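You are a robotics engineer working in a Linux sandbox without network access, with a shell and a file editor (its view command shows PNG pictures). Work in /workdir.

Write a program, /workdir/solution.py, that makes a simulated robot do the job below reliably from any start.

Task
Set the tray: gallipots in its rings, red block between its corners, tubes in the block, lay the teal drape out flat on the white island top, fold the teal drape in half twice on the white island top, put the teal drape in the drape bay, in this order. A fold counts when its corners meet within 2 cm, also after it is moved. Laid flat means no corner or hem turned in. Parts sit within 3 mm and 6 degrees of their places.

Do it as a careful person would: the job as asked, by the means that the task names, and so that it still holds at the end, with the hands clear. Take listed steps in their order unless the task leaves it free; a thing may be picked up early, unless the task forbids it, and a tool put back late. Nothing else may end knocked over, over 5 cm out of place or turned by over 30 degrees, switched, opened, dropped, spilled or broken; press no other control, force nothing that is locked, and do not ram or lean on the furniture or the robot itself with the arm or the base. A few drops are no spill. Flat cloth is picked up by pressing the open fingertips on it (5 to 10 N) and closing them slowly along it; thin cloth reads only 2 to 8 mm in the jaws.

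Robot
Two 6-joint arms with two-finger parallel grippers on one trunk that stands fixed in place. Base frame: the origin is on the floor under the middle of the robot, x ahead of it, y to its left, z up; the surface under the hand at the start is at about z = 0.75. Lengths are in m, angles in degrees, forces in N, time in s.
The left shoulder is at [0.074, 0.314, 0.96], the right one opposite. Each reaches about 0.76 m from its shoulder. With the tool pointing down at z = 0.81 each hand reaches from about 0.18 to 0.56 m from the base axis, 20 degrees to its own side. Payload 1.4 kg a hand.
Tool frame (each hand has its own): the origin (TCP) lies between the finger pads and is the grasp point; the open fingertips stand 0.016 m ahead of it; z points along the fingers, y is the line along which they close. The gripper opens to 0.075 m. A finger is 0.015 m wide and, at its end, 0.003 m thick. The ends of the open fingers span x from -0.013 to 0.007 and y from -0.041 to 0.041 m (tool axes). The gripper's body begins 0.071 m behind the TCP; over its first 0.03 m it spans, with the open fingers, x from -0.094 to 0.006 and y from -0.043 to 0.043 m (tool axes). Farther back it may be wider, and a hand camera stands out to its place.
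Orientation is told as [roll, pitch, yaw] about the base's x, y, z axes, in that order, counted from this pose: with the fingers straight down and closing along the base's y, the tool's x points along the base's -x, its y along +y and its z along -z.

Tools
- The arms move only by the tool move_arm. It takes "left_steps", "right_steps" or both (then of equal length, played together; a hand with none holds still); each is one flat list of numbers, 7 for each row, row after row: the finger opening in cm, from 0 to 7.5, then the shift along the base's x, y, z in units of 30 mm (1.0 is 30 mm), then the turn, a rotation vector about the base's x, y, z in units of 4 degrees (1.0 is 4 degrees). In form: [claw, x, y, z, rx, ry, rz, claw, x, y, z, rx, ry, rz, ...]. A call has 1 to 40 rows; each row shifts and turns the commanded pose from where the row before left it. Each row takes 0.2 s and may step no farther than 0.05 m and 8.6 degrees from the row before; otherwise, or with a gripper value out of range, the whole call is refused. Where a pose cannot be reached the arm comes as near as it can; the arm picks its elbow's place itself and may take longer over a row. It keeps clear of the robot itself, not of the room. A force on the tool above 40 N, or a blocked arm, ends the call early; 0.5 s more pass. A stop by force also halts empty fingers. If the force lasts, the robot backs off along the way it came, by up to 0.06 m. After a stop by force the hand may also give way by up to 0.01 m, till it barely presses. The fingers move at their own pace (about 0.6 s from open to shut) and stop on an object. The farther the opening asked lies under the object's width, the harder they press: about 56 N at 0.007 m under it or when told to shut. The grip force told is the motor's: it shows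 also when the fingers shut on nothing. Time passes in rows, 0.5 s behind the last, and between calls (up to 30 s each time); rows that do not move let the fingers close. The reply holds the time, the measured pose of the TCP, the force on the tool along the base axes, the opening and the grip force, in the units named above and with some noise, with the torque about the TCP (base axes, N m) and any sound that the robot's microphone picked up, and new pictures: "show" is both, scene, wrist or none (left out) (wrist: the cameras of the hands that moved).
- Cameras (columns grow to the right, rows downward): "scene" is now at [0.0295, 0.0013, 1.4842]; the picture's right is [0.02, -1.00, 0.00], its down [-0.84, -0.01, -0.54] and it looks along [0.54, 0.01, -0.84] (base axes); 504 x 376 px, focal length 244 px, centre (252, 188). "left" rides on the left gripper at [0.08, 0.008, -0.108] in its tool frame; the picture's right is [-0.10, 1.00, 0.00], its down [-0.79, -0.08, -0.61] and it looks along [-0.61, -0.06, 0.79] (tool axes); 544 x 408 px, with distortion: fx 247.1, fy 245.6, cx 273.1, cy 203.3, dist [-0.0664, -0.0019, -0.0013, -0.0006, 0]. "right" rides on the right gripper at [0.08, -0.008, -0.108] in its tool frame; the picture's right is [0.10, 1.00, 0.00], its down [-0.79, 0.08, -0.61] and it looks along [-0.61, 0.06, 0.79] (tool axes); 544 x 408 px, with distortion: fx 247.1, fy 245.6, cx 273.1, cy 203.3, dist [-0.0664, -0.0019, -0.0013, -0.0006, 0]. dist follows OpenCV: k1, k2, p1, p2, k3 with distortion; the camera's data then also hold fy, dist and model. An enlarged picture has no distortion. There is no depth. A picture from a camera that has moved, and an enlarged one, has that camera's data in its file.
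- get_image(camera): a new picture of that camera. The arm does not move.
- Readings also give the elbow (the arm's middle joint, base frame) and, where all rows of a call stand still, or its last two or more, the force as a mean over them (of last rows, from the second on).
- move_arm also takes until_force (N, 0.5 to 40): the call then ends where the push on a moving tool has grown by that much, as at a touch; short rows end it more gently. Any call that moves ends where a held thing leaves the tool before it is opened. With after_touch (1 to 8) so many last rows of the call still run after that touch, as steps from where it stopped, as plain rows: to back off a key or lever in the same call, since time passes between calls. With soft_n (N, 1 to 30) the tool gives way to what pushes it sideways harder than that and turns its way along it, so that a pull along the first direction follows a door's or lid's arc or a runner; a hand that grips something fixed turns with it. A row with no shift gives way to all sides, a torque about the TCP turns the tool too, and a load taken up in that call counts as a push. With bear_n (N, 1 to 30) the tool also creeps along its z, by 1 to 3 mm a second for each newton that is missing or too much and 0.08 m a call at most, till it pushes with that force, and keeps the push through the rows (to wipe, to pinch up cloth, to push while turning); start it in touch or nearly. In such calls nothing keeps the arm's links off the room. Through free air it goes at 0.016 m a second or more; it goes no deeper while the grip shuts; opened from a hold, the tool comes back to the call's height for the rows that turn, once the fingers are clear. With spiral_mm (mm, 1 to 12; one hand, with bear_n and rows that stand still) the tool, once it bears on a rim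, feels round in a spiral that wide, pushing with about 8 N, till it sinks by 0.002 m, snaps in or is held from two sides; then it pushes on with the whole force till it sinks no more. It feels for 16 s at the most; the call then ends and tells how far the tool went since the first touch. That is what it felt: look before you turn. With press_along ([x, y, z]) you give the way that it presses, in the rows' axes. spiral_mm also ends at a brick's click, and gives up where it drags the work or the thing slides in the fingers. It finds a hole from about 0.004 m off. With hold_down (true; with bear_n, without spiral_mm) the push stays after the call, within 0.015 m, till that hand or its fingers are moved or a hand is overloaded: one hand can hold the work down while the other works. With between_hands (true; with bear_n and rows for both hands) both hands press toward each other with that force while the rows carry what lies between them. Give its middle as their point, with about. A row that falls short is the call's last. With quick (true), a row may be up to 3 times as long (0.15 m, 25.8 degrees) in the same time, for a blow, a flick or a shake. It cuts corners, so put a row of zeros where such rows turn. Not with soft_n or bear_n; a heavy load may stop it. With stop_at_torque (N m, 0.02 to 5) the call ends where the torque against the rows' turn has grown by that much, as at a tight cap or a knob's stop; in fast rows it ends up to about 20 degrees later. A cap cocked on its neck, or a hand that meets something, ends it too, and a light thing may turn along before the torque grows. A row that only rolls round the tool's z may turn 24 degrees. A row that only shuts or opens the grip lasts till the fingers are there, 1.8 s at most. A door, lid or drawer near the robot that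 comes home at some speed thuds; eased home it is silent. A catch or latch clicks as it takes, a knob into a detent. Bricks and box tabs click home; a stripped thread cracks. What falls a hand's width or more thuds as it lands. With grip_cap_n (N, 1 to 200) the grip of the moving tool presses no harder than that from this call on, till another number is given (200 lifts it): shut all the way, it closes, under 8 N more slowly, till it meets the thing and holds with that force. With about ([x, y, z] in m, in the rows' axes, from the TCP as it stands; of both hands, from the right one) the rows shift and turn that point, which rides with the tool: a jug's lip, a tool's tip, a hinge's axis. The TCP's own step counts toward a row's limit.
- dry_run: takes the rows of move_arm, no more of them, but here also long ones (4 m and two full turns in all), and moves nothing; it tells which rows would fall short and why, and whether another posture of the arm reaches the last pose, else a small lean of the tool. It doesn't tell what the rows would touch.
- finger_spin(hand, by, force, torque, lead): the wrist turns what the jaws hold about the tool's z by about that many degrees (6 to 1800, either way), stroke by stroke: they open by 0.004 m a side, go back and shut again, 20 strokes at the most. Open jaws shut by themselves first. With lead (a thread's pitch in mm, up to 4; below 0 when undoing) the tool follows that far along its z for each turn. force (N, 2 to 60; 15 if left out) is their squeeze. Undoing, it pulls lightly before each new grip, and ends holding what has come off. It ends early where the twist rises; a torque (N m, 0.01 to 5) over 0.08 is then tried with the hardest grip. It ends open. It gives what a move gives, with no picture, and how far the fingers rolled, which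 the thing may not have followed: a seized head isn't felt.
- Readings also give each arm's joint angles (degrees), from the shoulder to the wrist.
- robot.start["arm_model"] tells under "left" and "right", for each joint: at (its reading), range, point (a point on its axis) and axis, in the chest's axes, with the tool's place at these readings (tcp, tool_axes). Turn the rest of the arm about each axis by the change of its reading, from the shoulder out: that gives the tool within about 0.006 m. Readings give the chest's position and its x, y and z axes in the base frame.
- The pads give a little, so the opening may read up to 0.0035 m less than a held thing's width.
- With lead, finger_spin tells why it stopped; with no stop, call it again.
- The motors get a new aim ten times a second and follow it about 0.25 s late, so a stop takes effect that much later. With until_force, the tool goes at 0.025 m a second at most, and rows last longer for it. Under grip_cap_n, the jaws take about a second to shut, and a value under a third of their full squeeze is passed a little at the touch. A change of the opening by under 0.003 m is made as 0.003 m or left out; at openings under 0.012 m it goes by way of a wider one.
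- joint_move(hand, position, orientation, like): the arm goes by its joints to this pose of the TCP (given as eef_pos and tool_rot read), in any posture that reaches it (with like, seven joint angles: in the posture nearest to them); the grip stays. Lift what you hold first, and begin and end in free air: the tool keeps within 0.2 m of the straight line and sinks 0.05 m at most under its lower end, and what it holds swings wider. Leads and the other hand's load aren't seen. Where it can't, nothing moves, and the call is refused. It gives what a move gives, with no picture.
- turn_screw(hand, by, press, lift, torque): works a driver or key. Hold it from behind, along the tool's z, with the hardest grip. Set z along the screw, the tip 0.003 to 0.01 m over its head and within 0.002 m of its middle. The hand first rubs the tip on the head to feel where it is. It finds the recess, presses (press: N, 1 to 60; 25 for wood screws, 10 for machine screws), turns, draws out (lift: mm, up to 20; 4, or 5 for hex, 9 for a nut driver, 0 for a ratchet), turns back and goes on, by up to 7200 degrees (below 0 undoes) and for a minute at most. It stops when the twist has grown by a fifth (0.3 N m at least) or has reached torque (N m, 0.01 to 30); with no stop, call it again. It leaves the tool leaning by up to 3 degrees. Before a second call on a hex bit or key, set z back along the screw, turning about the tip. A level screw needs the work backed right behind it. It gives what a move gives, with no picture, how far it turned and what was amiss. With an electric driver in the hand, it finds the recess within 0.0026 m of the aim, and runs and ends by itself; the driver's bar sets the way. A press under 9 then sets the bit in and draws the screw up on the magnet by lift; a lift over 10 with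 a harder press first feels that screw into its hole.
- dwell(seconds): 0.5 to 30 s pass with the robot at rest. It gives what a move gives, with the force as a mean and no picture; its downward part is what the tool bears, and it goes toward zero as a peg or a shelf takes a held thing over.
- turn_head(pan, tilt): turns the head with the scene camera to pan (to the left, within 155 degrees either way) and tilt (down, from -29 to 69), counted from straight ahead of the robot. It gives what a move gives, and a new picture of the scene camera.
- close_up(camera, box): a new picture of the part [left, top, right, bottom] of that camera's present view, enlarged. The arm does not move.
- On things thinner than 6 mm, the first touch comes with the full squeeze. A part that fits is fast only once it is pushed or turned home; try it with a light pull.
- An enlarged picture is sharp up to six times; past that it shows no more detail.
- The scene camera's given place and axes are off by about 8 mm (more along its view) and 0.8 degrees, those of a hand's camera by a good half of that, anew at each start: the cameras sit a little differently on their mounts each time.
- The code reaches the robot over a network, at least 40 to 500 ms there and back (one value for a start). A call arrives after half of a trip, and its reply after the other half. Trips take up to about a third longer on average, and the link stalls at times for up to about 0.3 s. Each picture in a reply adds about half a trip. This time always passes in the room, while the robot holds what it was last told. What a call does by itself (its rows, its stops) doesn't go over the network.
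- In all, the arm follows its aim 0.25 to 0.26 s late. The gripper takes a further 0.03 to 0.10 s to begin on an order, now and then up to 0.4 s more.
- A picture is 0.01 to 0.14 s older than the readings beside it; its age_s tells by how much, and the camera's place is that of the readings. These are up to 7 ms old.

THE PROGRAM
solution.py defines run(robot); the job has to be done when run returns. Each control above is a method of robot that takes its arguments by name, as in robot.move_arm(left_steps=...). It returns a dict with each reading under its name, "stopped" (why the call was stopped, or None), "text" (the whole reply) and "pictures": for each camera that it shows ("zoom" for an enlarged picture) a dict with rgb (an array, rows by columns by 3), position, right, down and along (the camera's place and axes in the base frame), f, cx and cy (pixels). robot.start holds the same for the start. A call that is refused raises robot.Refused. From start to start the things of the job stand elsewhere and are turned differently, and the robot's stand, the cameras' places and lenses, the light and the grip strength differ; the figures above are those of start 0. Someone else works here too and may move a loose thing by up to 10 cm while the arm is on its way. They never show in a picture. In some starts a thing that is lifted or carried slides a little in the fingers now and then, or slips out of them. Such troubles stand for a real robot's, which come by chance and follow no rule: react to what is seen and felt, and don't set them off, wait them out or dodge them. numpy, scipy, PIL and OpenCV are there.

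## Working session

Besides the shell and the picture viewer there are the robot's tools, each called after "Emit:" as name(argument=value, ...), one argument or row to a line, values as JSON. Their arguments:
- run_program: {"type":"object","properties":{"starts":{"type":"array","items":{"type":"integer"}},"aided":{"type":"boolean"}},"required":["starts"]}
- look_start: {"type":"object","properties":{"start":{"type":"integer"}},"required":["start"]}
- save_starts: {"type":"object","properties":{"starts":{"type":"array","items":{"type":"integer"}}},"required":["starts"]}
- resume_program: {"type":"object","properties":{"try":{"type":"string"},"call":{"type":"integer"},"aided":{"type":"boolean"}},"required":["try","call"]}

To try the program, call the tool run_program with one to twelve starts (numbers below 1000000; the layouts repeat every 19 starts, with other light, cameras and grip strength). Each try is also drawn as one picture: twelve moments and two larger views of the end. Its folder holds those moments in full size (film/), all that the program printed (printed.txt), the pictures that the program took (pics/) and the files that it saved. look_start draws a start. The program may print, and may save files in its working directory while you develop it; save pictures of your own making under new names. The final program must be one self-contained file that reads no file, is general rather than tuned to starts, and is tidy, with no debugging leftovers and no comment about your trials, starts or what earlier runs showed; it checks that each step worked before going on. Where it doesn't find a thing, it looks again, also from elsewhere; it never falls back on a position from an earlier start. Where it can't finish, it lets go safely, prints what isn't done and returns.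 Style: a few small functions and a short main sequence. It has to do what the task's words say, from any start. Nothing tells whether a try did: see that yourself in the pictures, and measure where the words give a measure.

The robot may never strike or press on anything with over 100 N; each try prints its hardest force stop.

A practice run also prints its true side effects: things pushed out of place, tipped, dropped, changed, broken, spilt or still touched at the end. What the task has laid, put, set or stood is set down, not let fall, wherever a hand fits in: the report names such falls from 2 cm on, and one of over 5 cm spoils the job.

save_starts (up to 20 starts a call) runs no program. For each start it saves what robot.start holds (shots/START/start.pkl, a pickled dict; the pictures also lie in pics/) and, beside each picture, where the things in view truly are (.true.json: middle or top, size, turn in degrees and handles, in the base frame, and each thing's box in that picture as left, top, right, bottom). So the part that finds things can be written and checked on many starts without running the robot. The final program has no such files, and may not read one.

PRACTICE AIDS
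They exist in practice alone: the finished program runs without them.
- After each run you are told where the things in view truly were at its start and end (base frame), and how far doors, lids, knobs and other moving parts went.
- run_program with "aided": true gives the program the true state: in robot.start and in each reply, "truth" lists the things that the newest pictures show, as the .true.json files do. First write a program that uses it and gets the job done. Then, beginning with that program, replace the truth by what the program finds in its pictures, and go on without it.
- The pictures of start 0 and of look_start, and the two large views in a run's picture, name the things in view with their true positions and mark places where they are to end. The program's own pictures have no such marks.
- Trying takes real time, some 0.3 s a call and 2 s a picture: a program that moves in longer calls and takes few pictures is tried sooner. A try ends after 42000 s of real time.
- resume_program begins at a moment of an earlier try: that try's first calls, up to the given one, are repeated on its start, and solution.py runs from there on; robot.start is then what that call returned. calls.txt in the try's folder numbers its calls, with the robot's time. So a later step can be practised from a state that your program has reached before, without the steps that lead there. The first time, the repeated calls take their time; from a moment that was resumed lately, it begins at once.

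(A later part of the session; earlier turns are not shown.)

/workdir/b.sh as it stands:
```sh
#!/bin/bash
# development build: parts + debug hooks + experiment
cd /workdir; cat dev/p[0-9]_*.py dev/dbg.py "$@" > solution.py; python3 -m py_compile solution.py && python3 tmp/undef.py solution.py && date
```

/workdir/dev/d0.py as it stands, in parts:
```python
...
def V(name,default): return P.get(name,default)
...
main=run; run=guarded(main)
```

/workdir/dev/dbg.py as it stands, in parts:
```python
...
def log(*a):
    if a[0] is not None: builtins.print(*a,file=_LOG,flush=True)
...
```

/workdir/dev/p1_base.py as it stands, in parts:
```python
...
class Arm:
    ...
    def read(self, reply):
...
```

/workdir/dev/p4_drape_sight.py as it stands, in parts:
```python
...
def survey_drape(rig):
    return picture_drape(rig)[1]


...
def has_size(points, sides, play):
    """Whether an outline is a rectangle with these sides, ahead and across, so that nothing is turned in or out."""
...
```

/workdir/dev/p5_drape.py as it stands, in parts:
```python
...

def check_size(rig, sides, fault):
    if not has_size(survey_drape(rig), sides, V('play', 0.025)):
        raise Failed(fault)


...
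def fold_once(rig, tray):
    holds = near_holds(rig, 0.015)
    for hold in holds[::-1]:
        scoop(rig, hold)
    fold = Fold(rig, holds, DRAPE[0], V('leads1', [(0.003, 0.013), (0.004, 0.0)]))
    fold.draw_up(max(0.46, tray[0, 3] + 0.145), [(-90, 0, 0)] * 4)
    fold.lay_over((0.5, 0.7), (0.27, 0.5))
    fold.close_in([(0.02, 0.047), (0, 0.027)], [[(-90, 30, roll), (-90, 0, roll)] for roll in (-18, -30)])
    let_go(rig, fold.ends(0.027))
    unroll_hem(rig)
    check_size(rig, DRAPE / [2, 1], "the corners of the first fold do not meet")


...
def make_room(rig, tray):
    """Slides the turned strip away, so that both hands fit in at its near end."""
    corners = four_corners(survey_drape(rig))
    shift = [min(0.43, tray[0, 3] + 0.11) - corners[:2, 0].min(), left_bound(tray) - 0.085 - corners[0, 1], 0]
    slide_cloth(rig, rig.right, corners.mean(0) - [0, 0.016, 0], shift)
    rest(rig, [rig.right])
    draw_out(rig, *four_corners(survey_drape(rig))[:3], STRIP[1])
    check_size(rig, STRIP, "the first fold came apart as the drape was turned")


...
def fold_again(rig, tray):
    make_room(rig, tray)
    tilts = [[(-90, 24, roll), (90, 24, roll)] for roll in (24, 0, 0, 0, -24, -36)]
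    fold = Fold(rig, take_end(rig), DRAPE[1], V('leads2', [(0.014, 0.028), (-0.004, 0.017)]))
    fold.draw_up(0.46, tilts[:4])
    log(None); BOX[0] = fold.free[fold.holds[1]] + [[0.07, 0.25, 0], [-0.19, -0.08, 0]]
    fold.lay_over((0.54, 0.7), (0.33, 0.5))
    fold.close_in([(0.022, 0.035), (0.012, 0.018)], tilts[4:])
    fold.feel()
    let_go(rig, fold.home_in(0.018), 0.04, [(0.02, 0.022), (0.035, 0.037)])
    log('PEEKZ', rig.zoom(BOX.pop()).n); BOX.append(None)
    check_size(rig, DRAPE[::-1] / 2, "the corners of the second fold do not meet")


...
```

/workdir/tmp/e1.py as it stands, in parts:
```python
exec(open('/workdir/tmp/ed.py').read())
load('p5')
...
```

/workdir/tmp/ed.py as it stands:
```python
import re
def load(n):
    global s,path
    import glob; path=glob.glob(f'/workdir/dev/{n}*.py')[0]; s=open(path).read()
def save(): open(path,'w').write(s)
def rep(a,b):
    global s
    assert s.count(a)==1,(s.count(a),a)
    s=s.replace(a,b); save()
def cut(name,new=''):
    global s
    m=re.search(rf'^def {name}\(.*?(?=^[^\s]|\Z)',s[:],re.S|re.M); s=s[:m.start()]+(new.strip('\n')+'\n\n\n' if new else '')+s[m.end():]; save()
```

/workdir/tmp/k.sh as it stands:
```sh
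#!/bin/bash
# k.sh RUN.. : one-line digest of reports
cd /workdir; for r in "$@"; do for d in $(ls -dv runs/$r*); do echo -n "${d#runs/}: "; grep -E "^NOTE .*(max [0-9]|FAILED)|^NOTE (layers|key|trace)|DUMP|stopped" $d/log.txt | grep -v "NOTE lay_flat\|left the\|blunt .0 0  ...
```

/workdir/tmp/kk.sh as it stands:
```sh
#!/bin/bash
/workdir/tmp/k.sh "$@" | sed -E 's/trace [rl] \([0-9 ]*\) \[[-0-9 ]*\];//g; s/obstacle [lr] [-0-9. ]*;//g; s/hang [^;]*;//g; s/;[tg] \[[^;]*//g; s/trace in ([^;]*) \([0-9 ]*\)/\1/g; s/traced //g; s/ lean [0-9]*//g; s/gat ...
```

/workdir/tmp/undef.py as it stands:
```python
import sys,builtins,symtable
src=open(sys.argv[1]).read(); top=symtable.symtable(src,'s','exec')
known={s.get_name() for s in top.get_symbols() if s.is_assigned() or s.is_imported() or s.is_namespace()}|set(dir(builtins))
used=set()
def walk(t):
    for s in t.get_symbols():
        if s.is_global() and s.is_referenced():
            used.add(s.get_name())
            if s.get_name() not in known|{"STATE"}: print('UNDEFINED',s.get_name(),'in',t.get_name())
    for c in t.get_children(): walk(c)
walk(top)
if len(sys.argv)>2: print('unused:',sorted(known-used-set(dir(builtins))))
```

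```bash
cd /workdir && cat tmp/t22.py | head -40; for r in 127 116; do python3 tmp/t22.py $r | head -4; done; tmp/kk.sh 127 | grep -oE "^127_[0-9]*|fold_once [^;]*|fold_again [^;]*|stow [^;]*" | paste -sd' ' | sed 's/ 127_/\n/g'; grep leads2 tmp/p5_116.py
```

```text
# statistics of the corner offsets in the packet's own frame, and best shifts
import sys,glob,re,numpy as np
np.set_printoptions(precision=1,suppress=True,linewidth=200)
R=[];N=[]
for r in sys.argv[1:]:
  for d in sorted(glob.glob(f'/workdir/runs/{r}*')):
    T=open(d+'/log.txt').read(); S={n:eval(v) for n,v in re.findall(r'NOTE (?:key )?(fold_again|p|b) (\[\[.*\]\]) max',T)}
    if len(S)==3: R.append([S['fold_again'],S['p'],S['b']]); N.append(d.split('/')[-1])
R=np.array(R,float); print(len(R))
for k,n in enumerate(('fold','press','bay')):
    X=R[:,k]; print(n,'A-D',np.median(X[:,0],0),X[:,0].std(0),'C-D',np.median(X[:,2],0),X[:,2].std(0),'B-C',np.median(X[:,1]-X[:,2],0),(X[:,1]-X[:,2]).std(0),'B-A',np.median(X[:,1]-X[:,0],0),(X[:,1]-X[:,0]).std(0))
def worst(s):
    X=R.copy(); X[:,:,0,:2]+=s[:2]; X[:,:,1,1]+=s[2]; X[:,:,1:,:2]+=s[3:5]; X=np.concatenate([X,0*X[:,:,:1]],2)
    D=np.linalg.norm(X[:,:,:,None]-X[:,:,None],axis=-1).max((2,3)); return np.maximum(D[:,:2].min(1),D[:,2])
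from scipy.optimize import minimize
f=lambda s:np.mean(1/(1+np.exp(-(worst(s)-20)/3)))
o=minimize(f,np.zeros(5),method='Powell'); print(f(np.zeros(5)),np.sort(worst(np.zeros(5)))); print(o.x,o.fun,np.sort(worst(o.x)))
rng=np.random.default_rng(0)
def sim(km=(1,1),kb=(1,1),ka=(1,1),stage=2,bx=None):
    X=R[:,stage]; a=X[:,0].copy(); b=X[:,1]-X[:,2]; m=(X[:,1]+X[:,2]-X[:,0])/2
    for v,k in ((a,ka),(b,kb),(m,km)):
        mu=np.median(v,0)[:2]; v[:,:2]=(v[:,:2]-mu)*k+([mu[0] if bx is None else bx,0] if v is b else 0)
    i,j,k=rng.integers(len(X),size=(3,20000)); a,b,m=a[i],b[j],m[k]
    C=np.stack([a/2,m+b/2,m-b/2,-a/2],1); D=np.linalg.norm(C[:,:,None]-C[:,None],axis=-1)
    return (D.max((1,2))<20).mean().round(2),(D[:,[0,1,2,3],[1,2,3,0]].max(1)<20).mean().round(2)
X=R[:,2]; m=(X[:,1]+X[:,2]-X[:,0])/2; X=R[:,0]; m0=(X[:,1]+X[:,2]-X[:,0])/2; print('m',np.median(m0,0),m0.std(0),np.median(m,0),m.std(0))
for n,k in dict(base={},nostow=dict(stage=0),my=dict(km=(1,.5)),mx=dict(km=(.5,1)),m=dict(km=(.5,.5)),by=dict(kb=(1,.5)),bx=dict(bx=3),a=dict(ka=(.5,.5)),mb=dict(km=(.5,.5),kb=(1,.5)),mbx=dict(km=(.5,.5),bx=3)).items(): print(n,sim(**k))
for n,x,y in zip(N,m0,m): print(n[:3],n[9:],x[:2],y[:2],end=' | ')
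10
fold A-D [ 2. -2.  2.] [0.9 4.1 0.9] C-D [-3. -9.  5.] [4.3 4.4 4.1] B-C [ 5.   3.5 -2. ] [1.7 6.7 4.9] B-A [ 1. -4.  1.] [ 4.4 11.2  1.8]
press A-D [ 2. -2.  2.] [0.8 3.9 1. ] C-D [-6. -9.  5.] [4. 4. 4.] B-C [ 6.5  3.5 -2.5] [2.4 6.9 4.9] B-A [ 0.  -4.5  1. ] [ 4.1 11.2  1.9]
bay A-D [1. 0. 2.] [1.3 3.8 0.9] C-D [-9.  -4.5  5. ] [3.7 5.4 1.8] B-C [ 8.  5. -2.] [4.6 6.  2. ] B-A [ 0.5 -2.5  1. ] [6.1 9.3 1.1]
10
fold A-D [ 0. -7.  2.] [4.5 4.2 0.6] C-D [-4.5 -6.5  5.5] [3.  6.1 4.8] B-C [ 5.5  3.5 -3.5] [ 3.9 12.4  5.1] B-A [ 2.5 -1.5  1. ] [ 6.2 10.5  1.1]
press A-D [ 0. -7.  2.] [4.  4.1 0.6] C-D [-7.  -7.5  5.5] [4.5 6.1 4.9] B-C [ 7.5  4.  -2.5] [ 5.5 12.4  5.4] B-A [ 3. -2.  1.] [ 5.6 10.4  0.8]
bay A-D [ 1.5 -3.   2. ] [4.1 4.5 0.4] C-D [-10.5  -5.    5.5] [4.6 4.8 3.2] B-C [12.5  4.5 -2. ] [ 6.5 10.1  3.6] B-A [ 3.  -1.5  1. ] [7.  9.8 0.5]
127_82 fold_once [-6 0 17,5 7 12] max 18 fold_again 1830 take_end 1814 take_corner 1499
98 fold_once [-14 0 20,-2 10 15] max 24 fold_again [3 4 2,-9 -10 -1,-14 -11 17] max 27 stow [0 10 1,-15 3 1,-17 2 9] max 20
100 fold_once [-11 -2 21,1 7 13] max 23 fold_again [2 0 1,5 -7 2,3 -9 4] max 10 stow [1 3 1,-1 -3 2,-6 -8 4] max 13
104 fold_once [-8 -2 19,-6 5 18] max 20 fold_again [1 -2 2,6 -7 3,0 -12 4] max 12 stow [-1 0 2,-1 -2 3,-9 -7 5] max 12
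110 fold_once [-7 2 4,4 11 13] max 17 fold_again [3 3 2,1 0 5,-3 -10 9] max 15 stow [1 0 2,2 2 3,-6 -7 5] max 12
111 fold_once [-8 0 18,5 8 13] max 19 fold_again [1 -7 1,3 -7 3,-5 -4 5] max 8 stow [3 -2 2,4 0 3,-11 4 6] max 15
114 fold_once [-10 -3 25,3 7 15] max 27 fold_again [4 -2 2,5 -9 3,0 -7 5] max 10 stow [3 0 1,5 -4 3,-7 -2 5] max 12
115 fold_once [-1 -2 19,10 7 12] max 19 fold_again 1830 take_end 1814 take_corner 1499
116 fold_once [-8 -5 26,7 9 13] max 27 fold_again [1 -7 3,2 9 3,-3 -1 5] max 16 stow [0 -3 4,4 13 3,-12 4 7] max 18
117 fold_once [-18 2 20,2 11 11] max 26 fold_again [2 4 1,1 1 2,-2 -9 2] max 13 stow [2 5 1,-1 2 2,-8 -8 2] max 16
118 fold_once [-10 -3 22,5 10 12] max 24 fold_again [2 -5 2,-1 -19 0,-6 -14 3] max 19 stow [1 -2 2,-8 -15 0,-16 -10 4] max 19
119 fold_once [-3 0 18,5 8 14] max 18 fold_again [2 -5 4,3 17 2,-4 0 5] max 22 stow [0 -2 3,7 16 3,-9 3 5] max 20
    fold = Fold(rig, take_end(rig), DRAPE[1], V('leads2', [(0.014, 0.031), (-0.005, 0.02)]))
```

```bash
cd /workdir && python3 - <<'EOF'
exec(open('tmp/ed.py').read())
load('p5')
rep("[(0.014, 0.028), (-0.004, 0.017)]","[(0.01, 0.026), (0.0, 0.015)]")
rep("[(0.003, 0.013), (0.004, 0.0)]","[(0.001, 0.013), (0.006, 0.0)]")
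rep('''def check_size(rig, sides, fault):
    if not has_size(survey_drape(rig), sides, V('play', 0.025)):''','''def check_size(rig, sides, play, fault):
    if not has_size(survey_drape(rig), sides, play):''')
rep('DRAPE / [2, 1], "the','DRAPE / [2, 1], 0.025, "the')
rep('STRIP, "the','STRIP, 0.04, "the')
rep('DRAPE[::-1] / 2, "the','DRAPE[::-1] / 2, 0.032, "the')
EOF
cat > dev/e44.py <<'EOF'
@guarded
def run(robot):
    log('NOTE key V',len(P)); main(robot)
EOF
./b.sh dev/d0.py dev/e44.py
```

```text
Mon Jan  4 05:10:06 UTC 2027
```

Emit:
run_program(
  starts=[126,127,128,129,130,131,132,133,134,135,136,137],
)

```text
start 126: the program ran to its end; ended at 727 s after 492 calls; force stops 0; side effects: none; picture: runs/132_start126/film.png
truly, at the start (base frame, m): steel gallipot middle [0.283, 0.428, 0.765], turned 62.0 degrees; steel gallipot middle [0.395, 0.436, 0.765], turned -93.0 degrees; red tube block middle [0.462, 0.448, 0.764], turned -90.0 degrees; flushing tube middle [0.583, 0.406, 0.794], turned -89.0 degrees; flushing tube middle [0.627, 0.407, 0.794], turned -89.0 degrees; teal drape middle [0.436, -0.18, 0.756], its own corners [[0.328, -0.041, 0.751], [0.319, -0.394, 0.751], [0.522, -0.301, 0.751], [0.532, 0.036, 0.751]], 48% lying open; white island top top [0.475, -0.115, 0.75], turned -90.0 degrees; drape bay top [0.486, 0.23, 0.754], turned -90.0 degrees; transfer tray middle [0.428, 0.23, 0.76], turned -90.0 degrees; island labels drawer middle [0.36, 0.165, 0.617], slid to 0.0 (shut 0.0, open 0.361)
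truly, at the end (base frame, m): steel gallipot middle [0.299, 0.248, 0.769], turned 30.0 degrees; steel gallipot middle [0.299, 0.318, 0.769], turned -113.0 degrees; red tube block middle [0.3, 0.155, 0.768], turned -92.0 degrees; flushing tube middle [0.3, 0.14, 0.799], turned -146.0 degrees; flushing tube middle [0.3, 0.172, 0.799], turned -148.0 degrees; teal drape middle [0.484, 0.237, 0.759], its own corners [[0.562, 0.13, 0.757], [0.566, 0.139, 0.758], [0.558, 0.136, 0.762], [0.556, 0.126, 0.756]], 25% lying open; white island top top [0.475, -0.115, 0.75], turned -90.0 degrees; drape bay top [0.486, 0.23, 0.754], turned -90.0 degrees; yellow carry incubator lid middle [0.329, -0.855, 0.913], turned to -0.0 degrees (shut 0.0, open 95.0); island denuding drawer middle [0.36, -0.445, 0.617], slid to 0.0 (shut 0.0, open 0.361); yellow carry incubator middle [0.34, -0.855, 0.838], turned 90.0 degrees; yellow carry incubator power switch middle [0.472, -0.793, 0.807], turned to -11.0 degrees (shut -11.0, open 11.0); transfer tray middle [0.428, 0.23, 0.76], turned -90.0 degrees; yellow carry incubator latch middle [0.447, -0.855, 0.933], turned to 0.0 degrees (shut 0.0, open 90.0)
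truly, parts that move: island labels drawer slides from 0 (shut) to 361 (open) mm: 0 at the start, 0 to 0 on the way, 0 at the end; island denuding drawer slides from 0 (shut) to 361 (open) mm: 0 at the start, 0 to 0 on the way, 0 at the end; yellow carry incubator lid turns from 0 (shut) to 95 (open) degrees: -0 at the start, -0 to -0 on the way, -0 at the end; yellow carry incubator latch turns from 0 (shut) to 90 (open) degrees: 0 at the start, 0 to 0 on the way, 0 at the end; island tissue drawer slides from 0 (shut) to 361 (open) mm: 0 at the start, 0 to 0 on the way, 0 at the end; island fourth cable flap turns from 0 (shut) to 95 (open) degrees: -0 at the start, -0 to -0 on the way, -0 at the end; island blocks drawer slides from 0 (shut) to 361 (open) mm: 0 at the start, 0 to 0 on the way, 0 at the end; island third cable flap turns from 0 (shut) to 95 (open) degrees: -0 at the start, -0 to -0 on the way, -0 at the end

start 127: the program ran to its end; ended at 687 s after 461 calls; force stops 0; side effects: none; picture: runs/132_start127/film.png
truly, at the start (base frame, m): steel gallipot middle [0.247, 0.454, 0.765], turned 100.0 degrees; steel gallipot middle [0.361, 0.408, 0.765], turned -108.0 degrees; red tube block middle [0.432, 0.428, 0.764], turned -86.0 degrees; flushing tube middle [0.516, 0.416, 0.794], turned -62.0 degrees; flushing tube middle [0.555, 0.437, 0.794], turned -62.0 degrees; teal drape middle [0.36, -0.146, 0.756], its own corners [[0.237, -0.018, 0.751], [0.267, -0.37, 0.751], [0.458, -0.257, 0.751], [0.432, 0.08, 0.751]], 47% lying open; white island top top [0.475, -0.115, 0.75], turned -90.0 degrees; drape bay top [0.486, 0.23, 0.754], turned -90.0 degrees; transfer tray middle [0.428, 0.23, 0.76], turned -90.0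 degrees; island labels drawer middle [0.36, 0.165, 0.617], slid to 0.0 (shut 0.0, open 0.361); white tube stand middle [0.535, 0.427, 0.763], turned -62.0 degrees
truly, at the end (base frame, m): steel gallipot middle [0.3, 0.247, 0.769], turned 65.0 degrees; steel gallipot middle [0.3, 0.318, 0.769], turned -141.0 degrees; red tube block middle [0.3, 0.156, 0.768], turned -90.0 degrees; flushing tube middle [0.297, 0.138, 0.799], turned -124.0 degrees; flushing tube middle [0.3, 0.172, 0.799], turned -124.0 degrees; teal drape middle [0.49, 0.233, 0.759], its own corners [[0.572, 0.134, 0.756], [0.575, 0.121, 0.755], [0.567, 0.127, 0.762], [0.572, 0.142, 0.755]], 26% lying open; white island top top [0.475, -0.115, 0.75], turned -90.0 degrees; drape bay top [0.486, 0.23, 0.754], turned -90.0 degrees; yellow carry incubator lid middle [0.329, -0.855, 0.913], turned to -0.0 degrees (shut 0.0, open 95.0); island denuding drawer middle [0.36, -0.445, 0.617], slid to 0.0 (shut 0.0, open 0.361); yellow carry incubator middle [0.34, -0.855, 0.838], turned 90.0 degrees; yellow carry incubator power switch middle [0.472, -0.793, 0.807], turned to -11.0 degrees (shut -11.0, open 11.0); yellow carry incubator latch middle [0.447, -0.855, 0.933], turned to 0.0 degrees (shut 0.0, open 90.0); white tube stand middle [0.533, 0.426, 0.763], turned -62.0 degrees; transfer tray middle [0.428, 0.23, 0.76], turned -90.0 degrees
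truly, parts that move: island labels drawer slides from 0 (shut) to 361 (open) mm: 0 at the start, 0 to 0 on the way, 0 at the end; yellow carry incubator lid turns from 0 (shut) to 95 (open) degrees: -0 at the start, -0 to -0 on the way, -0 at the end; island denuding drawer slides from 0 (shut) to 361 (open) mm: 0 at the start, 0 to 0 on the way, 0 at the end; yellow carry incubator latch turns from 0 (shut) to 90 (open) degrees: 0 at the start, 0 to 0 on the way, 0 at the end; island tissue drawer slides from 0 (shut) to 361 (open) mm: 0 at the start, 0 to 0 on the way, 0 at the end; island blocks drawer slides from 0 (shut) to 361 (open) mm: 0 at the start, 0 to 0 on the way, 0 at the end; island fourth cable flap turns from 0 (shut) to 95 (open) degrees: -0 at the start, -0 to -0 on the way, -0 at the end; island third cable flap turns from 0 (shut) to 95 (open) degrees: -0 at the start, -0 to -0 on the way, -0 at the end

start 128: the program ran to its end; ended at 155 s after 101 calls; force stops 0; side effects: none; picture: runs/132_start128/film.png
truly, at the start (base frame, m): steel gallipot middle [0.297, 0.261, 0.765], turned -72.0 degrees; steel gallipot middle [0.381, 0.255, 0.765], turned 105.0 degrees; red tube block middle [0.491, 0.275, 0.764], turned -83.0 degrees; flushing tube middle [0.564, 0.294, 0.794], turned -93.0 degrees; flushing tube middle [0.608, 0.292, 0.794], turned -93.0 degrees; teal drape middle [0.379, -0.332, 0.756], its own corners [[0.26, -0.202, 0.751], [0.279, -0.554, 0.751], [0.473, -0.445, 0.751], [0.458, -0.109, 0.751]], 47% lying open; white island top top [0.475, -0.265, 0.75], turned -90.0 degrees; drape bay top [0.486, 0.08, 0.754], turned -90.0 degrees; transfer tray middle [0.428, 0.08, 0.76], turned -90.0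 degrees; island labels drawer middle [0.36, 0.015, 0.617], slid to 0.0 (shut 0.0, open 0.361); white tube stand middle [0.586, 0.293, 0.763], turned -93.0 degrees
truly, at the end (base frame, m): steel gallipot middle [0.301, 0.098, 0.769], turned -63.0 degrees; steel gallipot middle [0.299, 0.169, 0.769], turned 112.0 degrees; red tube block middle [0.486, 0.277, 0.764], turned -83.0 degrees; flushing tube middle [0.564, 0.294, 0.794], turned -93.0 degrees; flushing tube middle [0.608, 0.292, 0.794], turned -93.0 degrees; teal drape middle [0.379, -0.332, 0.756], its own corners [[0.26, -0.202, 0.751], [0.279, -0.554, 0.751], [0.473, -0.445, 0.751], [0.458, -0.109, 0.751]], 47% lying open; white island top top [0.475, -0.265, 0.75], turned -90.0 degrees; drape bay top [0.486, 0.08, 0.754], turned -90.0 degrees; island denuding drawer middle [0.36, -0.595, 0.617], slid to 0.0 (shut 0.0, open 0.361)
truly, parts that move: island labels drawer slides from 0 (shut) to 361 (open) mm: 0 at the start, 0 to 0 on the way, 0 at the end; island denuding drawer slides from 0 (shut) to 361 (open) mm: 0 at the start, 0 to 0 on the way, 0 at the end
Stopped because a place is out of the left arm's reach. Not done: set the tray, lay the drape out flat, fold the drape in half, turn it for the second fold, fold it in half again, put the drape in its bay.

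start 129: the program ran to its end; ended at 851 s after 446 calls; force stops 0; side effects: none; picture: runs/132_start129/film.png
truly, at the start (base frame, m): steel gallipot middle [0.284, 0.257, 0.765], turned -91.0 degrees; steel gallipot middle [0.36, 0.287, 0.765], turned 32.0 degrees; red tube block middle [0.437, 0.266, 0.764], turned -104.0 degrees; flushing tube middle [0.498, 0.283, 0.794], turned -99.0 degrees; flushing tube middle [0.542, 0.276, 0.794], turned -99.0 degrees; teal drape middle [0.414, -0.339, 0.756], its own corners [[0.265, -0.245, 0.751], [0.379, -0.579, 0.751], [0.537, -0.422, 0.751], [0.43, -0.102, 0.751]], 48% lying open; white island top top [0.475, -0.265, 0.75], turned -90.0 degrees; drape bay top [0.486, 0.08, 0.754], turned -90.0 degrees; transfer tray middle [0.428, 0.08, 0.76], turned -90.0 degrees; white tube stand middle [0.52, 0.279, 0.763], turned -99.0 degrees; island labels drawer middle [0.36, 0.015, 0.617], slid to 0.0 (shut 0.0, open 0.361)
truly, at the end (base frame, m): steel gallipot middle [0.3, 0.098, 0.769], turned -80.0 degrees; steel gallipot middle [0.3, 0.169, 0.769], turned 35.0 degrees; red tube block middle [0.3, 0.005, 0.768], turned -92.0 degrees; flushing tube middle [0.3, -0.01, 0.799], turned -148.0 degrees; flushing tube middle [0.301, 0.021, 0.799], turned -148.0 degrees; teal drape middle [0.484, 0.076, 0.759], its own corners [[0.562, -0.025, 0.757], [0.563, -0.038, 0.755], [0.556, -0.037, 0.759], [0.559, -0.023, 0.755]], 27% lying open; white island top top [0.475, -0.265, 0.75], turned -90.0 degrees; drape bay top [0.486, 0.08, 0.754], turned -90.0 degrees; island denuding drawer middle [0.36, -0.595, 0.617], slid to 0.0 (shut 0.0, open 0.361)
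truly, parts that move: island labels drawer slides from 0 (shut) to 361 (open) mm: 0 at the start, 0 to 0 on the way, 0 at the end; island denuding drawer slides from 0 (shut) to 361 (open) mm: 0 at the start, 0 to 0 on the way, 0 at the end; island blocks drawer slides from 0 (shut) to 361 (open) mm: 0 at the start, 0 to 0 on the way, 0 at the end; island third cable flap turns from 0 (shut) to 95 (open) degrees: -0 at the start, -0 to -0 on the way, -0 at the end; island fourth cable flap turns from 0 (shut) to 95 (open) degrees: -0 at the start, -0 to -0 on the way, -0 at the end

start 130: the program ran to its end; ended at 618 s after 386 calls; force stops 0; side effects: none; picture: runs/132_start130/film.png
truly, at the start (base frame, m): steel gallipot middle [0.262, 0.363, 0.765], turned -61.0 degrees; steel gallipot middle [0.371, 0.385, 0.765], turned -90.0 degrees; red tube block middle [0.444, 0.384, 0.764], turned -98.0 degrees; flushing tube middle [0.533, 0.353, 0.794], turned -83.0 degrees; flushing tube middle [0.577, 0.358, 0.794], turned -83.0 degrees; teal drape middle [0.407, -0.274, 0.756], its own corners [[0.333, -0.114, 0.751], [0.246, -0.456, 0.751], [0.464, -0.411, 0.751], [0.549, -0.084, 0.751]], 48% lying open; white island top top [0.475, -0.165, 0.75], turned -90.0 degrees; drape bay top [0.486, 0.18, 0.754], turned -90.0 degrees; transfer tray middle [0.428, 0.18, 0.76], turned -90.0 degrees; island labels drawer middle [0.36, 0.115, 0.617], slid to 0.0 (shut 0.0, open 0.361); white tube stand middle [0.555, 0.356, 0.763], turned -83.0 degrees
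truly, at the end (base frame, m): steel gallipot middle [0.299, 0.198, 0.769], turned -76.0 degrees; steel gallipot middle [0.299, 0.268, 0.77], turned -105.0 degrees; red tube block middle [0.3, 0.104, 0.768], turned -91.0 degrees; flushing tube middle [0.3, 0.089, 0.799], turned -139.0 degrees; flushing tube middle [0.3, 0.121, 0.799], turned -140.0 degrees; teal drape middle [0.488, -0.161, 0.751], its own corners [[0.264, 0.006, 0.751], [0.292, -0.345, 0.751], [0.701, -0.325, 0.751], [0.662, 0.011, 0.751]], 100% lying open; white island top top [0.475, -0.165, 0.75], turned -90.0 degrees; drape bay top [0.486, 0.18, 0.754], turned -90.0 degrees; island denuding drawer middle [0.36, -0.495, 0.617], slid to 0.0 (shut 0.0, open 0.361); yellow carry incubator lid middle [0.329, -0.905, 0.913], turned to -0.0 degrees (shut 0.0, open 95.0); yellow carry incubator middle [0.34, -0.905, 0.838], turned 90.0 degrees
truly, parts that move: island labels drawer slides from 0 (shut) to 361 (open) mm: 0 at the start, 0 to 0 on the way, 0 at the end; island denuding drawer slides from 0 (shut) to 361 (open) mm: 0 at the start, 0 to 0 on the way, 0 at the end; yellow carry incubator lid turns from 0 (shut) to 95 (open) degrees: -0 at the start, -0 to -0 on the way, -0 at the end; island tissue drawer slides from 0 (shut) to 361 (open) mm: 0 at the start, 0 to 0 on the way, 0 at the end; island fourth cable flap turns from 0 (shut) to 95 (open) degrees: -0 at the start, -0 to -0 on the way, -0 at the end; island blocks drawer slides from 0 (shut) to 361 (open) mm: 0 at the start, 0 to 0 on the way, 0 at the end
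Stopped because the drape would not lie flat. Not done: lay the drape out flat, fold the drape in half, turn it for the second fold, fold it in half again, put the drape in its bay.

start 131: the program ran to its end; ended at 668 s after 427 calls; force stops 0; side effects: none; picture: runs/132_start131/film.png
truly, at the start (base frame, m): steel gallipot middle [0.27, 0.384, 0.765], turned -102.0 degrees; steel gallipot middle [0.338, 0.396, 0.765], turned 77.0 degrees; red tube block middle [0.433, 0.363, 0.764], turned -89.0 degrees; flushing tube middle [0.504, 0.361, 0.794], turned -74.0 degrees; flushing tube middle [0.546, 0.373, 0.794], turned -74.0 degrees; teal drape middle [0.376, -0.252, 0.756], its own corners [[0.3, -0.092, 0.751], [0.216, -0.435, 0.751], [0.434, -0.387, 0.751], [0.516, -0.061, 0.751]], 48% lying open; white island top top [0.475, -0.165, 0.75], turned -90.0 degrees; drape bay top [0.486, 0.18, 0.754], turned -90.0 degrees; transfer tray middle [0.428, 0.18, 0.76], turned -90.0 degrees; island labels drawer middle [0.36, 0.115, 0.617], slid to 0.0 (shut 0.0, open 0.361); white tube stand middle [0.525, 0.367, 0.763], turned -74.0 degrees
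truly, at the end (base frame, m): steel gallipot middle [0.299, 0.199, 0.769], turned -124.0 degrees; steel gallipot middle [0.301, 0.268, 0.769], turned 58.0 degrees; red tube block middle [0.3, 0.105, 0.768], turned -91.0 degrees; flushing tube middle [0.298, 0.088, 0.799], turned -125.0 degrees; flushing tube middle [0.301, 0.122, 0.799], turned -133.0 degrees; teal drape middle [0.483, 0.181, 0.76], its own corners [[0.557, 0.074, 0.757], [0.567, 0.076, 0.757], [0.557, 0.072, 0.76], [0.556, 0.078, 0.755]], 25% lying open; white island top top [0.475, -0.165, 0.75], turned -90.0 degrees; drape bay top [0.486, 0.18, 0.754], turned -90.0 degrees; island denuding drawer middle [0.36, -0.495, 0.617], slid to 0.0 (shut 0.0, open 0.361); yellow carry incubator lid middle [0.329, -0.905, 0.913], turned to -0.0 degrees (shut 0.0, open 95.0); white tube stand middle [0.52, 0.367, 0.763], turned -72.0 degrees; yellow carry incubator middle [0.34, -0.905, 0.838], turned 90.0 degrees
truly, parts that move: island labels drawer slides from 0 (shut) to 361 (open) mm: 0 at the start, 0 to 0 on the way, 0 at the end; island denuding drawer slides from 0 (shut) to 361 (open) mm: 0 at the start, 0 to 0 on the way, 0 at the end; yellow carry incubator lid turns from 0 (shut) to 95 (open) degrees: -0 at the start, -0 to -0 on the way, -0 at the end; island tissue drawer slides from 0 (shut) to 361 (open) mm: 0 at the start, 0 to 0 on the way, 0 at the end; island blocks drawer slides from 0 (shut) to 361 (open) mm: 0 at the start, 0 to 0 on the way, 0 at the end; island fourth cable flap turns from 0 (shut) to 95 (open) degrees: -0 at the start, -0 to -0 on the way, -0 at the end; island third cable flap turns from 0 (shut) to 95 (open) degrees: -0 at the start, -0 to -0 on the way, -0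 at the end

start 132: the program ran to its end; ended at 888 s after 506 calls; force stops 0; side effects: none; picture: runs/132_start132/film.png
truly, at the start (base frame, m): steel gallipot middle [0.264, 0.394, 0.765], turned 2.0 degrees; steel gallipot middle [0.339, 0.383, 0.765], turned -96.0 degrees; red tube block middle [0.463, 0.364, 0.764], turned -113.0 degrees; flushing tube middle [0.559, 0.379, 0.794], turned -73.0 degrees; flushing tube middle [0.601, 0.392, 0.794], turned -73.0 degrees; teal drape middle [0.411, -0.253, 0.756], its own corners [[0.267, -0.152, 0.751], [0.363, -0.491, 0.751], [0.529, -0.342, 0.751], [0.439, -0.018, 0.751]], 48% lying open; white island top top [0.475, -0.165, 0.75], turned -90.0 degrees; drape bay top [0.486, 0.18, 0.754], turned -90.0 degrees; transfer tray middle [0.428, 0.18, 0.76], turned -90.0 degrees; island labels drawer middle [0.36, 0.115, 0.617], slid to 0.0 (shut 0.0, open 0.361)
truly, at the end (base frame, m): steel gallipot middle [0.3, 0.269, 0.769], turned -60.0 degrees; steel gallipot middle [0.299, 0.198, 0.769], turned -112.0 degrees; red tube block middle [0.301, 0.106, 0.768], turned -90.0 degrees; flushing tube middle [0.301, 0.09, 0.799], turned -132.0 degrees; flushing tube middle [0.301, 0.122, 0.799], turned -130.0 degrees; teal drape middle [0.487, 0.188, 0.759], its own corners [[0.567, 0.079, 0.762], [0.57, 0.086, 0.761], [0.557, 0.089, 0.761], [0.562, 0.077, 0.755]], 26% lying open; white island top top [0.475, -0.165, 0.75], turned -90.0 degrees; drape bay top [0.486, 0.18, 0.754], turned -90.0 degrees; island denuding drawer middle [0.36, -0.495, 0.617], slid to 0.0 (shut 0.0, open 0.361); yellow carry incubator lid middle [0.329, -0.905, 0.913], turned to -0.0 degrees (shut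 0.0, open 95.0); yellow carry incubator middle [0.34, -0.905, 0.838], turned 90.0 degrees
truly, parts that move: island labels drawer slides from 0 (shut) to 361 (open) mm: 0 at the start, 0 to 0 on the way, 0 at the end; island denuding drawer slides from 0 (shut) to 361 (open) mm: 0 at the start, 0 to 0 on the way, 0 at the end; yellow carry incubator lid turns from 0 (shut) to 95 (open) degrees: -0 at the start, -0 to -0 on the way, -0 at the end; island tissue drawer slides from 0 (shut) to 361 (open) mm: 0 at the start, 0 to 0 on the way, 0 at the end; island blocks drawer slides from 0 (shut) to 361 (open) mm: 0 at the start, 0 to 0 on the way, 0 at the end; island fourth cable flap turns from 0 (shut) to 95 (open) degrees: -0 at the start, -0 to -0 on the way, -0 at the end; island third cable flap turns from 0 (shut) to 95 (open) degrees: -0 at the start, -0 to -0 on the way, -0 at the end

start 133: the program ran to its end; ended at 684 s after 430 calls; force stops 0; side effects: none; picture: runs/132_start133/film.png
truly, at the start (base frame, m): steel gallipot middle [0.287, 0.375, 0.765], turned -32.0 degrees; steel gallipot middle [0.36, 0.375, 0.765], turned -90.0 degrees; red tube block middle [0.425, 0.362, 0.764], turned -100.0 degrees; flushing tube middle [0.519, 0.37, 0.794], turned -107.0 degrees; flushing tube middle [0.561, 0.357, 0.794], turned -107.0 degrees; teal drape middle [0.434, -0.245, 0.756], its own corners [[0.354, -0.088, 0.751], [0.28, -0.433, 0.751], [0.496, -0.38, 0.751], [0.569, -0.05, 0.751]], 48% lying open; white island top top [0.475, -0.165, 0.75], turned -90.0 degrees; drape bay top [0.486, 0.18, 0.754], turned -90.0 degrees; transfer tray middle [0.428, 0.18, 0.76], turned -90.0 degrees; white tube stand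 middle [0.54, 0.363, 0.763], turned -107.0 degrees; island labels drawer middle [0.36, 0.115, 0.617], slid to 0.0 (shut 0.0, open 0.361)
truly, at the end (base frame, m): steel gallipot middle [0.3, 0.198, 0.77], turned -50.0 degrees; steel gallipot middle [0.299, 0.268, 0.769], turned -106.0 degrees; red tube block middle [0.301, 0.105, 0.768], turned -90.0 degrees; flushing tube middle [0.299, 0.087, 0.799], turned -169.0 degrees; flushing tube middle [0.301, 0.121, 0.799], turned -165.0 degrees; teal drape middle [0.477, 0.187, 0.76], its own corners [[0.559, 0.085, 0.756], [0.562, 0.083, 0.757], [0.549, 0.08, 0.76], [0.55, 0.083, 0.755]], 26% lying open; white island top top [0.475, -0.165, 0.75], turned -90.0 degrees; drape bay top [0.486, 0.18, 0.754], turned -90.0 degrees; island denuding drawer middle [0.36, -0.495, 0.617], slid to 0.0 (shut 0.0, open 0.361); yellow carry incubator lid middle [0.329, -0.905, 0.913], turned to -0.0 degrees (shut 0.0, open 95.0); yellow carry incubator middle [0.34, -0.905, 0.838], turned 90.0 degrees; white tube stand middle [0.536, 0.364, 0.763], turned -107.0 degrees
truly, parts that move: island labels drawer slides from 0 (shut) to 361 (open) mm: 0 at the start, 0 to 0 on the way, 0 at the end; island denuding drawer slides from 0 (shut) to 361 (open) mm: 0 at the start, 0 to 0 on the way, 0 at the end; yellow carry incubator lid turns from 0 (shut) to 95 (open) degrees: -0 at the start, -0 to -0 on the way, -0 at the end; island tissue drawer slides from 0 (shut) to 361 (open) mm: 0 at the start, 0 to 0 on the way, 0 at the end; island fourth cable flap turns from 0 (shut) to 95 (open) degrees: -0 at the start, -0 to -0 on the way, -0 at the end; island blocks drawer slides from 0 (shut) to 361 (open) mm: 0 at the start, 0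 to 0 on the way, 0 at the end; island third cable flap turns from 0 (shut) to 95 (open) degrees: -0 at the start, -0 to -0 on the way, -0 at the end

start 134: the program ran to its end; ended at 692 s after 414 calls; force stops 0; side effects: none; picture: runs/132_start134/film.png
truly, at the start (base frame, m): steel gallipot middle [0.282, 0.377, 0.765], turned 84.0 degrees; steel gallipot middle [0.344, 0.351, 0.765], turned -84.0 degrees; red tube block middle [0.429, 0.376, 0.764], turned -93.0 degrees; flushing tube middle [0.496, 0.386, 0.794], turned -88.0 degrees; flushing tube middle [0.54, 0.387, 0.794], turned -88.0 degrees; teal drape middle [0.413, -0.225, 0.756], its own corners [[0.325, -0.072, 0.751], [0.269, -0.42, 0.751], [0.482, -0.356, 0.751], [0.538, -0.023, 0.752]], 47% lying open; white island top top [0.475, -0.165, 0.75], turned -90.0 degrees; drape bay top [0.486, 0.18, 0.754], turned -90.0 degrees; transfer tray middle [0.428, 0.18, 0.76], turned -90.0 degrees; island labels drawer middle [0.36, 0.115, 0.617], slid to 0.0 (shut 0.0, open 0.361); white tube stand middle [0.518, 0.387, 0.763], turned -88.0 degrees
truly, at the end (base frame, m): steel gallipot middle [0.299, 0.268, 0.769], turned 66.0 degrees; steel gallipot middle [0.299, 0.198, 0.769], turned -119.0 degrees; red tube block middle [0.3, 0.104, 0.768], turned -92.0 degrees; flushing tube middle [0.297, 0.087, 0.799], turned -148.0 degrees; flushing tube middle [0.301, 0.121, 0.799], turned -149.0 degrees; teal drape middle [0.492, 0.191, 0.76], its own corners [[0.58, 0.094, 0.757], [0.577, 0.091, 0.758], [0.57, 0.087, 0.761], [0.579, 0.096, 0.755]], 26% lying open; white island top top [0.475, -0.165, 0.75], turned -90.0 degrees; drape bay top [0.486, 0.18, 0.754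], turned -90.0 degrees; island denuding drawer middle [0.36, -0.495, 0.617], slid to 0.0 (shut 0.0, open 0.361); yellow carry incubator lid middle [0.329, -0.905, 0.913], turned to -0.0 degrees (shut 0.0, open 95.0); white tube stand middle [0.517, 0.387, 0.763], turned -88.0 degrees; yellow carry incubator middle [0.34, -0.905, 0.838], turned 90.0 degrees
truly, parts that move: island labels drawer slides from 0 (shut) to 361 (open) mm: 0 at the start, 0 to 0 on the way, 0 at the end; island denuding drawer slides from 0 (shut) to 361 (open) mm: 0 at the start, 0 to 0 on the way, 0 at the end; yellow carry incubator lid turns from 0 (shut) to 95 (open) degrees: -0 at the start, -0 to -0 on the way, -0 at the end; island tissue drawer slides from 0 (shut) to 361 (open) mm: 0 at the start, 0 to 0 on the way, 0 at the end; island blocks drawer slides from 0 (shut) to 361 (open) mm: 0 at the start, 0 to 0 on the way, 0 at the end; island fourth cable flap turns from 0 (shut) to 95 (open) degrees: -0 at the start, -0 to -0 on the way, -0 at the end; island third cable flap turns from 0 (shut) to 95 (open) degrees: -0 at the start, -0 to -0 on the way, -0 at the end

start 135: the program ran to its end; ended at 680 s after 448 calls; force stops 0; side effects: none; picture: runs/132_start135/film.png
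truly, at the start (base frame, m): steel gallipot middle [0.286, 0.352, 0.765], turned -104.0 degrees; steel gallipot middle [0.37, 0.327, 0.765], turned -84.0 degrees; red tube block middle [0.484, 0.326, 0.764], turned -111.0 degrees; flushing tube middle [0.573, 0.314, 0.794], turned -62.0 degrees; flushing tube middle [0.612, 0.335, 0.794], turned -62.0 degrees; teal drape middle [0.353, -0.274, 0.756], its own corners [[0.236, -0.142, 0.751], [0.249, -0.494, 0.751], [0.446, -0.39, 0.751], [0.435, -0.053, 0.751]], 48% lying open; white island top top [0.475, -0.215, 0.75], turned -90.0 degrees; drape bay top [0.486, 0.13, 0.754], turned -90.0 degrees; transfer tray middle [0.428, 0.13, 0.76], turned -90.0 degrees; island labels drawer middle [0.36, 0.065, 0.617], slid to 0.0 (shut 0.0, open 0.361); white tube stand middle [0.593, 0.324, 0.763], turned -62.0 degrees
truly, at the end (base frame, m): steel gallipot middle [0.3, 0.218, 0.769], turned -116.0 degrees; steel gallipot middle [0.299, 0.148, 0.769], turned -90.0 degrees; red tube block middle [0.3, 0.056, 0.768], turned -91.0 degrees; flushing tube middle [0.3, 0.04, 0.799], turned -112.0 degrees; flushing tube middle [0.3, 0.072, 0.799], turned -117.0 degrees; teal drape middle [0.491, 0.134, 0.759], its own corners [[0.577, 0.035, 0.757], [0.579, 0.031, 0.758], [0.567, 0.032, 0.76], [0.577, 0.041, 0.755]], 26% lying open; white island top top [0.475, -0.215, 0.75], turned -90.0 degrees; drape bay top [0.486, 0.13, 0.754], turned -90.0 degrees; island denuding drawer middle [0.36, -0.545, 0.617], slid to 0.0 (shut 0.0, open 0.361)
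truly, parts that move: island labels drawer slides from 0 (shut) to 361 (open) mm: 0 at the start, 0 to 0 on the way, 0 at the end; island denuding drawer slides from 0 (shut) to 361 (open) mm: 0 at the start, 0 to 0 on the way, 0 at the end; yellow carry incubator lid turns from 0 (shut) to 95 (open) degrees: -0 at the start, -0 to -0 on the way, -0 at the end; island tissue drawer slides from 0 (shut) to 361 (open) mm: 0 at the start, 0 to 0 on the way, 0 at the end; island blocks drawer slides from 0 (shut) to 361 (open) mm: 0 at the start, 0 to 0 on the way, 0 at the end; island fourth cable flap turns from 0 (shut) to 95 (open) degrees: -0 at the start, -0 to -0 on the way, -0 at the end; island third cable flap turns from 0 (shut) to 95 (open) degrees: -0 at the start, -0 to -0 on the way, -0 at the end

start 136: the program ran to its end; ended at 655 s after 425 calls; force stops 0; side effects: none; picture: runs/132_start136/film.png
truly, at the start (base frame, m): steel gallipot middle [0.314, 0.423, 0.765], turned 122.0 degrees; steel gallipot middle [0.399, 0.449, 0.765], turned -63.0 degrees; red tube block middle [0.531, 0.421, 0.764], turned -99.0 degrees; flushing tube middle [0.629, 0.447, 0.794], turned -86.0 degrees; flushing tube middle [0.673, 0.45, 0.794], turned -86.0 degrees; teal drape middle [0.429, -0.178, 0.756], its own corners [[0.363, -0.015, 0.751], [0.259, -0.352, 0.751], [0.479, -0.318, 0.751], [0.58, 0.004, 0.751]], 47% lying open; white island top top [0.525, -0.115, 0.75], turned -90.0 degrees; drape bay top [0.536, 0.23, 0.754], turned -90.0 degrees; transfer tray middle [0.478, 0.23, 0.76], turned -90.0 degrees; island labels drawer middle [0.41, 0.165, 0.617], slid to 0.0 (shut 0.0, open 0.361)
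truly, at the end (base frame, m): steel gallipot middle [0.349, 0.248, 0.769], turned 94.0 degrees; steel gallipot middle [0.35, 0.317, 0.769], turned -89.0 degrees; red tube block middle [0.35, 0.154, 0.768], turned -92.0 degrees; flushing tube middle [0.35, 0.139, 0.799], turned -149.0 degrees; flushing tube middle [0.351, 0.17, 0.799], turned -145.0 degrees; teal drape middle [0.529, 0.241, 0.762], its own corners [[0.614, 0.15, 0.757], [0.613, 0.148, 0.758], [0.605, 0.136, 0.758], [0.609, 0.134, 0.755]], 24% lying open; white island top top [0.525, -0.115, 0.75], turned -90.0 degrees; drape bay top [0.536, 0.23, 0.754], turned -90.0 degrees; yellow carry incubator lid middle [0.379, -0.855, 0.913], turned to -0.0 degrees (shut 0.0, open 95.0); yellow carry incubator middle [0.39, -0.855, 0.838], turned 90.0 degrees; island denuding drawer middle [0.41, -0.445, 0.617], slid to 0.0 (shut 0.0, open 0.361); yellow carry incubator power switch middle [0.522, -0.793, 0.807], turned to -11.0 degrees (shut -11.0, open 11.0); yellow carry incubator latch middle [0.497, -0.855, 0.933], turned to 0.0 degrees (shut 0.0, open 90.0); transfer tray middle [0.478, 0.23, 0.76], turned -90.0 degrees
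truly, parts that move: island labels drawer slides from 0 (shut) to 361 (open) mm: 0 at the start, 0 to 0 on the way, 0 at the end; yellow carry incubator lid turns from 0 (shut) to 95 (open) degrees: -0 at the start, -0 to -0 on the way, -0 at the end; island denuding drawer slides from 0 (shut) to 361 (open) mm: 0 at the start, 0 to 0 on the way, 0 at the end; island tissue drawer slides from 0 (shut) to 361 (open) mm: 0 at the start, 0 to 0 on the way, 0 at the end; yellow carry incubator latch turns from 0 (shut) to 90 (open) degrees: 0 at the start, 0 to 0 on the way, 0 at the end; island blocks drawer slides from 0 (shut) to 361 (open) mm: 0 at the start, 0 to 0 on the way, 0 at the end; yellow carry incubator power switch turns from -11 (shut) to 11 (open) degrees: -11 at the start, -11 to -11 on the way, -11 at the end; island fourth cable flap turns from 0 (shut) to 95 (open) degrees: -0 at the start, -0 to -0 on the way, -0 at the end

start 137: the program ran to its end; ended at 625 s after 398 calls; force stops 0; side effects: none; picture: runs/132_start137/film.png
truly, at the start (base frame, m): steel gallipot middle [0.306, 0.308, 0.765], turned -158.0 degrees; steel gallipot middle [0.438, 0.328, 0.765], turned -105.0 degrees; red tube block middle [0.497, 0.331, 0.764], turned -91.0 degrees; flushing tube middle [0.553, 0.345, 0.794], turned -90.0 degrees; flushing tube middle [0.597, 0.345, 0.794], turned -90.0 degrees; teal drape middle [0.443, -0.259, 0.756], its own corners [[0.305, -0.148, 0.751], [0.378, -0.493, 0.751], [0.554, -0.357, 0.751], [0.486, -0.026, 0.751]], 47% lying open; white island top top [0.525, -0.215, 0.75], turned -90.0 degrees; drape bay top [0.536, 0.13, 0.754], turned -90.0 degrees; transfer tray middle [0.478, 0.13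, 0.76], turned -90.0 degrees; island labels drawer middle [0.41, 0.065, 0.617], slid to 0.0 (shut 0.0, open 0.361); white tube stand middle [0.575, 0.345, 0.763], turned -90.0 degrees
truly, at the end (base frame, m): steel gallipot middle [0.35, 0.148, 0.769], turned -162.0 degrees; steel gallipot middle [0.349, 0.218, 0.769], turned -108.0 degrees; red tube block middle [0.35, 0.056, 0.768], turned -89.0 degrees; flushing tube middle [0.351, 0.04, 0.799], turned -145.0 degrees; flushing tube middle [0.35, 0.072, 0.799], turned -148.0 degrees; teal drape middle [0.537, 0.141, 0.759], its own corners [[0.631, 0.045, 0.757], [0.63, 0.043, 0.758], [0.619, 0.042, 0.76], [0.625, 0.047, 0.755]], 26% lying open; white island top top [0.525, -0.215, 0.75], turned -90.0 degrees; drape bay top [0.536, 0.13, 0.754], turned -90.0 degrees; island denuding drawer middle [0.41, -0.545, 0.617], slid to 0.0 (shut 0.0, open 0.361)
truly, parts that move: island labels drawer slides from 0 (shut) to 361 (open) mm: 0 at the start, 0 to 0 on the way, 0 at the end; island denuding drawer slides from 0 (shut) to 361 (open) mm: 0 at the start, 0 to 0 on the way, 0 at the end; island tissue drawer slides from 0 (shut) to 361 (open) mm: 0 at the start, 0 to 0 on the way, 0 at the end; island blocks drawer slides from 0 (shut) to 361 (open) mm: 0 at the start, 0 to 0 on the way, 0 at the end; island fourth cable flap turns from 0 (shut) to 95 (open) degrees: -0 at the start, -0 to -0 on the way, -0 at the end; island third cable flap turns from 0 (shut) to 95 (open) degrees: -0 at the start, -0 to -0 on the way, -0 at the end
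```

```bash
cd /workdir && tmp/kk.sh 132; cat runs/132_*/printed.txt
```

```text
132_126: V 0;@54;@85;SLIPPED the red block is not in the fingers;nudge;nudge;nudge;nudge;@193;@228;@275;@276;@305;@341;@353;G 31 [16. 15.];[164 44 26];hem -2;r 25;[148 48 42];hem 8;clearance 0.03;l 24;home [6 -3 -2];home [2 -2 -1];@445;G 5 [10. 12.];bay [-99 -102,105 122];@492;
132_127: V 0;SLIPPED the gallipot is not where it was seen;@59;nudge;@100;@130;@188;@225;@226;@262;@296;@308;G 23 [12. 10.];[163 47 26];hem -4;r 25;[127 37 42];hem 13;missed;[138 43 42];hem 11;l 23;home [6 -7 -1];home [4 -5 2];home [0 1 0];@411;G 36 [15. 13.];bay [-92 -107,112 120];@461;
132_128: V 0;@49;@84;FAILED Failed("a place is out of the left arms reach") set_part 1150 bring 993 easiest 923;
132_129: V 0;@50;SLIPPED the gallipot is not where it was seen;@90;@123;@157;@210;@211;@247;lip 197;@290;@302;G 44 [10. 11.];[167 41 26];hem -3;r 26;[148 51 42];hem 10;l 26;home [9 0 0];home [0 0 0];@395;G 23 [16. 13.];bay [-104 -117,117 109];@446;
132_130: V 0;@81;SLIPPED the gallipot is not where it was seen;@124;@157;@193;@231;@232;smooth 1;draw 29;smooth -1;draw 32;smooth 1;smooth -1;smooth 1;smooth -1;blunt [0 1 0 1];FAILED Failed(the drape would not lie flat) [(run 1919) (attempt 1907) (lay_flat 1645)];
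132_131: V 0;@55;@87;@118;@166;@207;@208;@245;@278;@290;G 32 [ 9. 12.];[172 32 26];hem 5;clearance 0.027;r 25;[146 58 42];hem 9;l 25;home [2 -2 0];home [2 4 2];home [0 3 -1];@382;G 32 [15. 13.];bay [-99 -105,114 117];@427;
132_132: V 0;@71;SLIPPED the gallipot is not where it was seen;@112;@191;@232;@276;@277;@308;lip 299;@350;@362;G 3 [10. 13.];[163 43 26];hem -2;r 25;[157 48 42];hem 5;l 25;home [10 -2 8];home [-2 0 1];@459;G 32 [14. 17.];bay [-101 -101,98 127];@506;
132_133: V 0;@54;@85;@117;@167;@206;@207;@237;@271;@283;draw 12;G 29 [ 9. 11.];[171 47 26];hem 0;r 25;[144 40 42];hem 17;clearance 0.028;l 23;home [9 -2 -1];home [5 -1 3];home [2 2 1];@381;G 29 [18. 15.];bay [-111 -97,104 123];@430;
132_134: V 0;@53;@86;@119;@152;@204;@205;@236;@270;@282;G 28 [ 9. 12.];[170 47 26];hem 5;r 24;[148 52 42];hem 15;clearance 0.03;l 24;home [3 0 -1];@368;G 42 [15. 8.];bay [-87 -91,109 126];@414;
132_135: V 0;@52;nudge;@109;@137;@173;@218;@219;@264;@298;@310;G 28 [13. 11.];[168 37 26];hem 1;r 24;[152 62 42];hem 7;l 24;home [5 2 -6];home [4 5 -1];home [1 -4 0];@402;G 32 [16. 12.];bay [-88 -98,115 117];@448;
132_136: V 0;@54;@85;@117;@157;@197;@198;@236;@270;@282;G 24 [ 7. 16.];[159 57 26];hem -6;r 24;[149 45 42];hem 3;l 24;home [10 -5 -4];home [6 -2 0];home [3 -1 0];@378;G 49 [11. 17.];bay [-105 -96,97 134];@425;
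132_137: V 0;@50;@86;@112;@146;@176;@177;@208;@242;@254;G 25 [14. 11.];[150 55 26];hem -9;r 26;[147 44 42];hem 7;l 25;home [8 2 2];home [1 2 -2];@351;G 49 [15. 12.];bay [-90 -89,102 125];@398;
Stopped because a place is out of the left arm's reach. Not done: set the tray, lay the drape out flat, fold the drape in half, turn it for the second fold, fold it in half again, put the drape in its bay.
Stopped because the drape would not lie flat. Not done: lay the drape out flat, fold the drape in half, turn it for the second fold, fold it in half again, put the drape in its bay.
```

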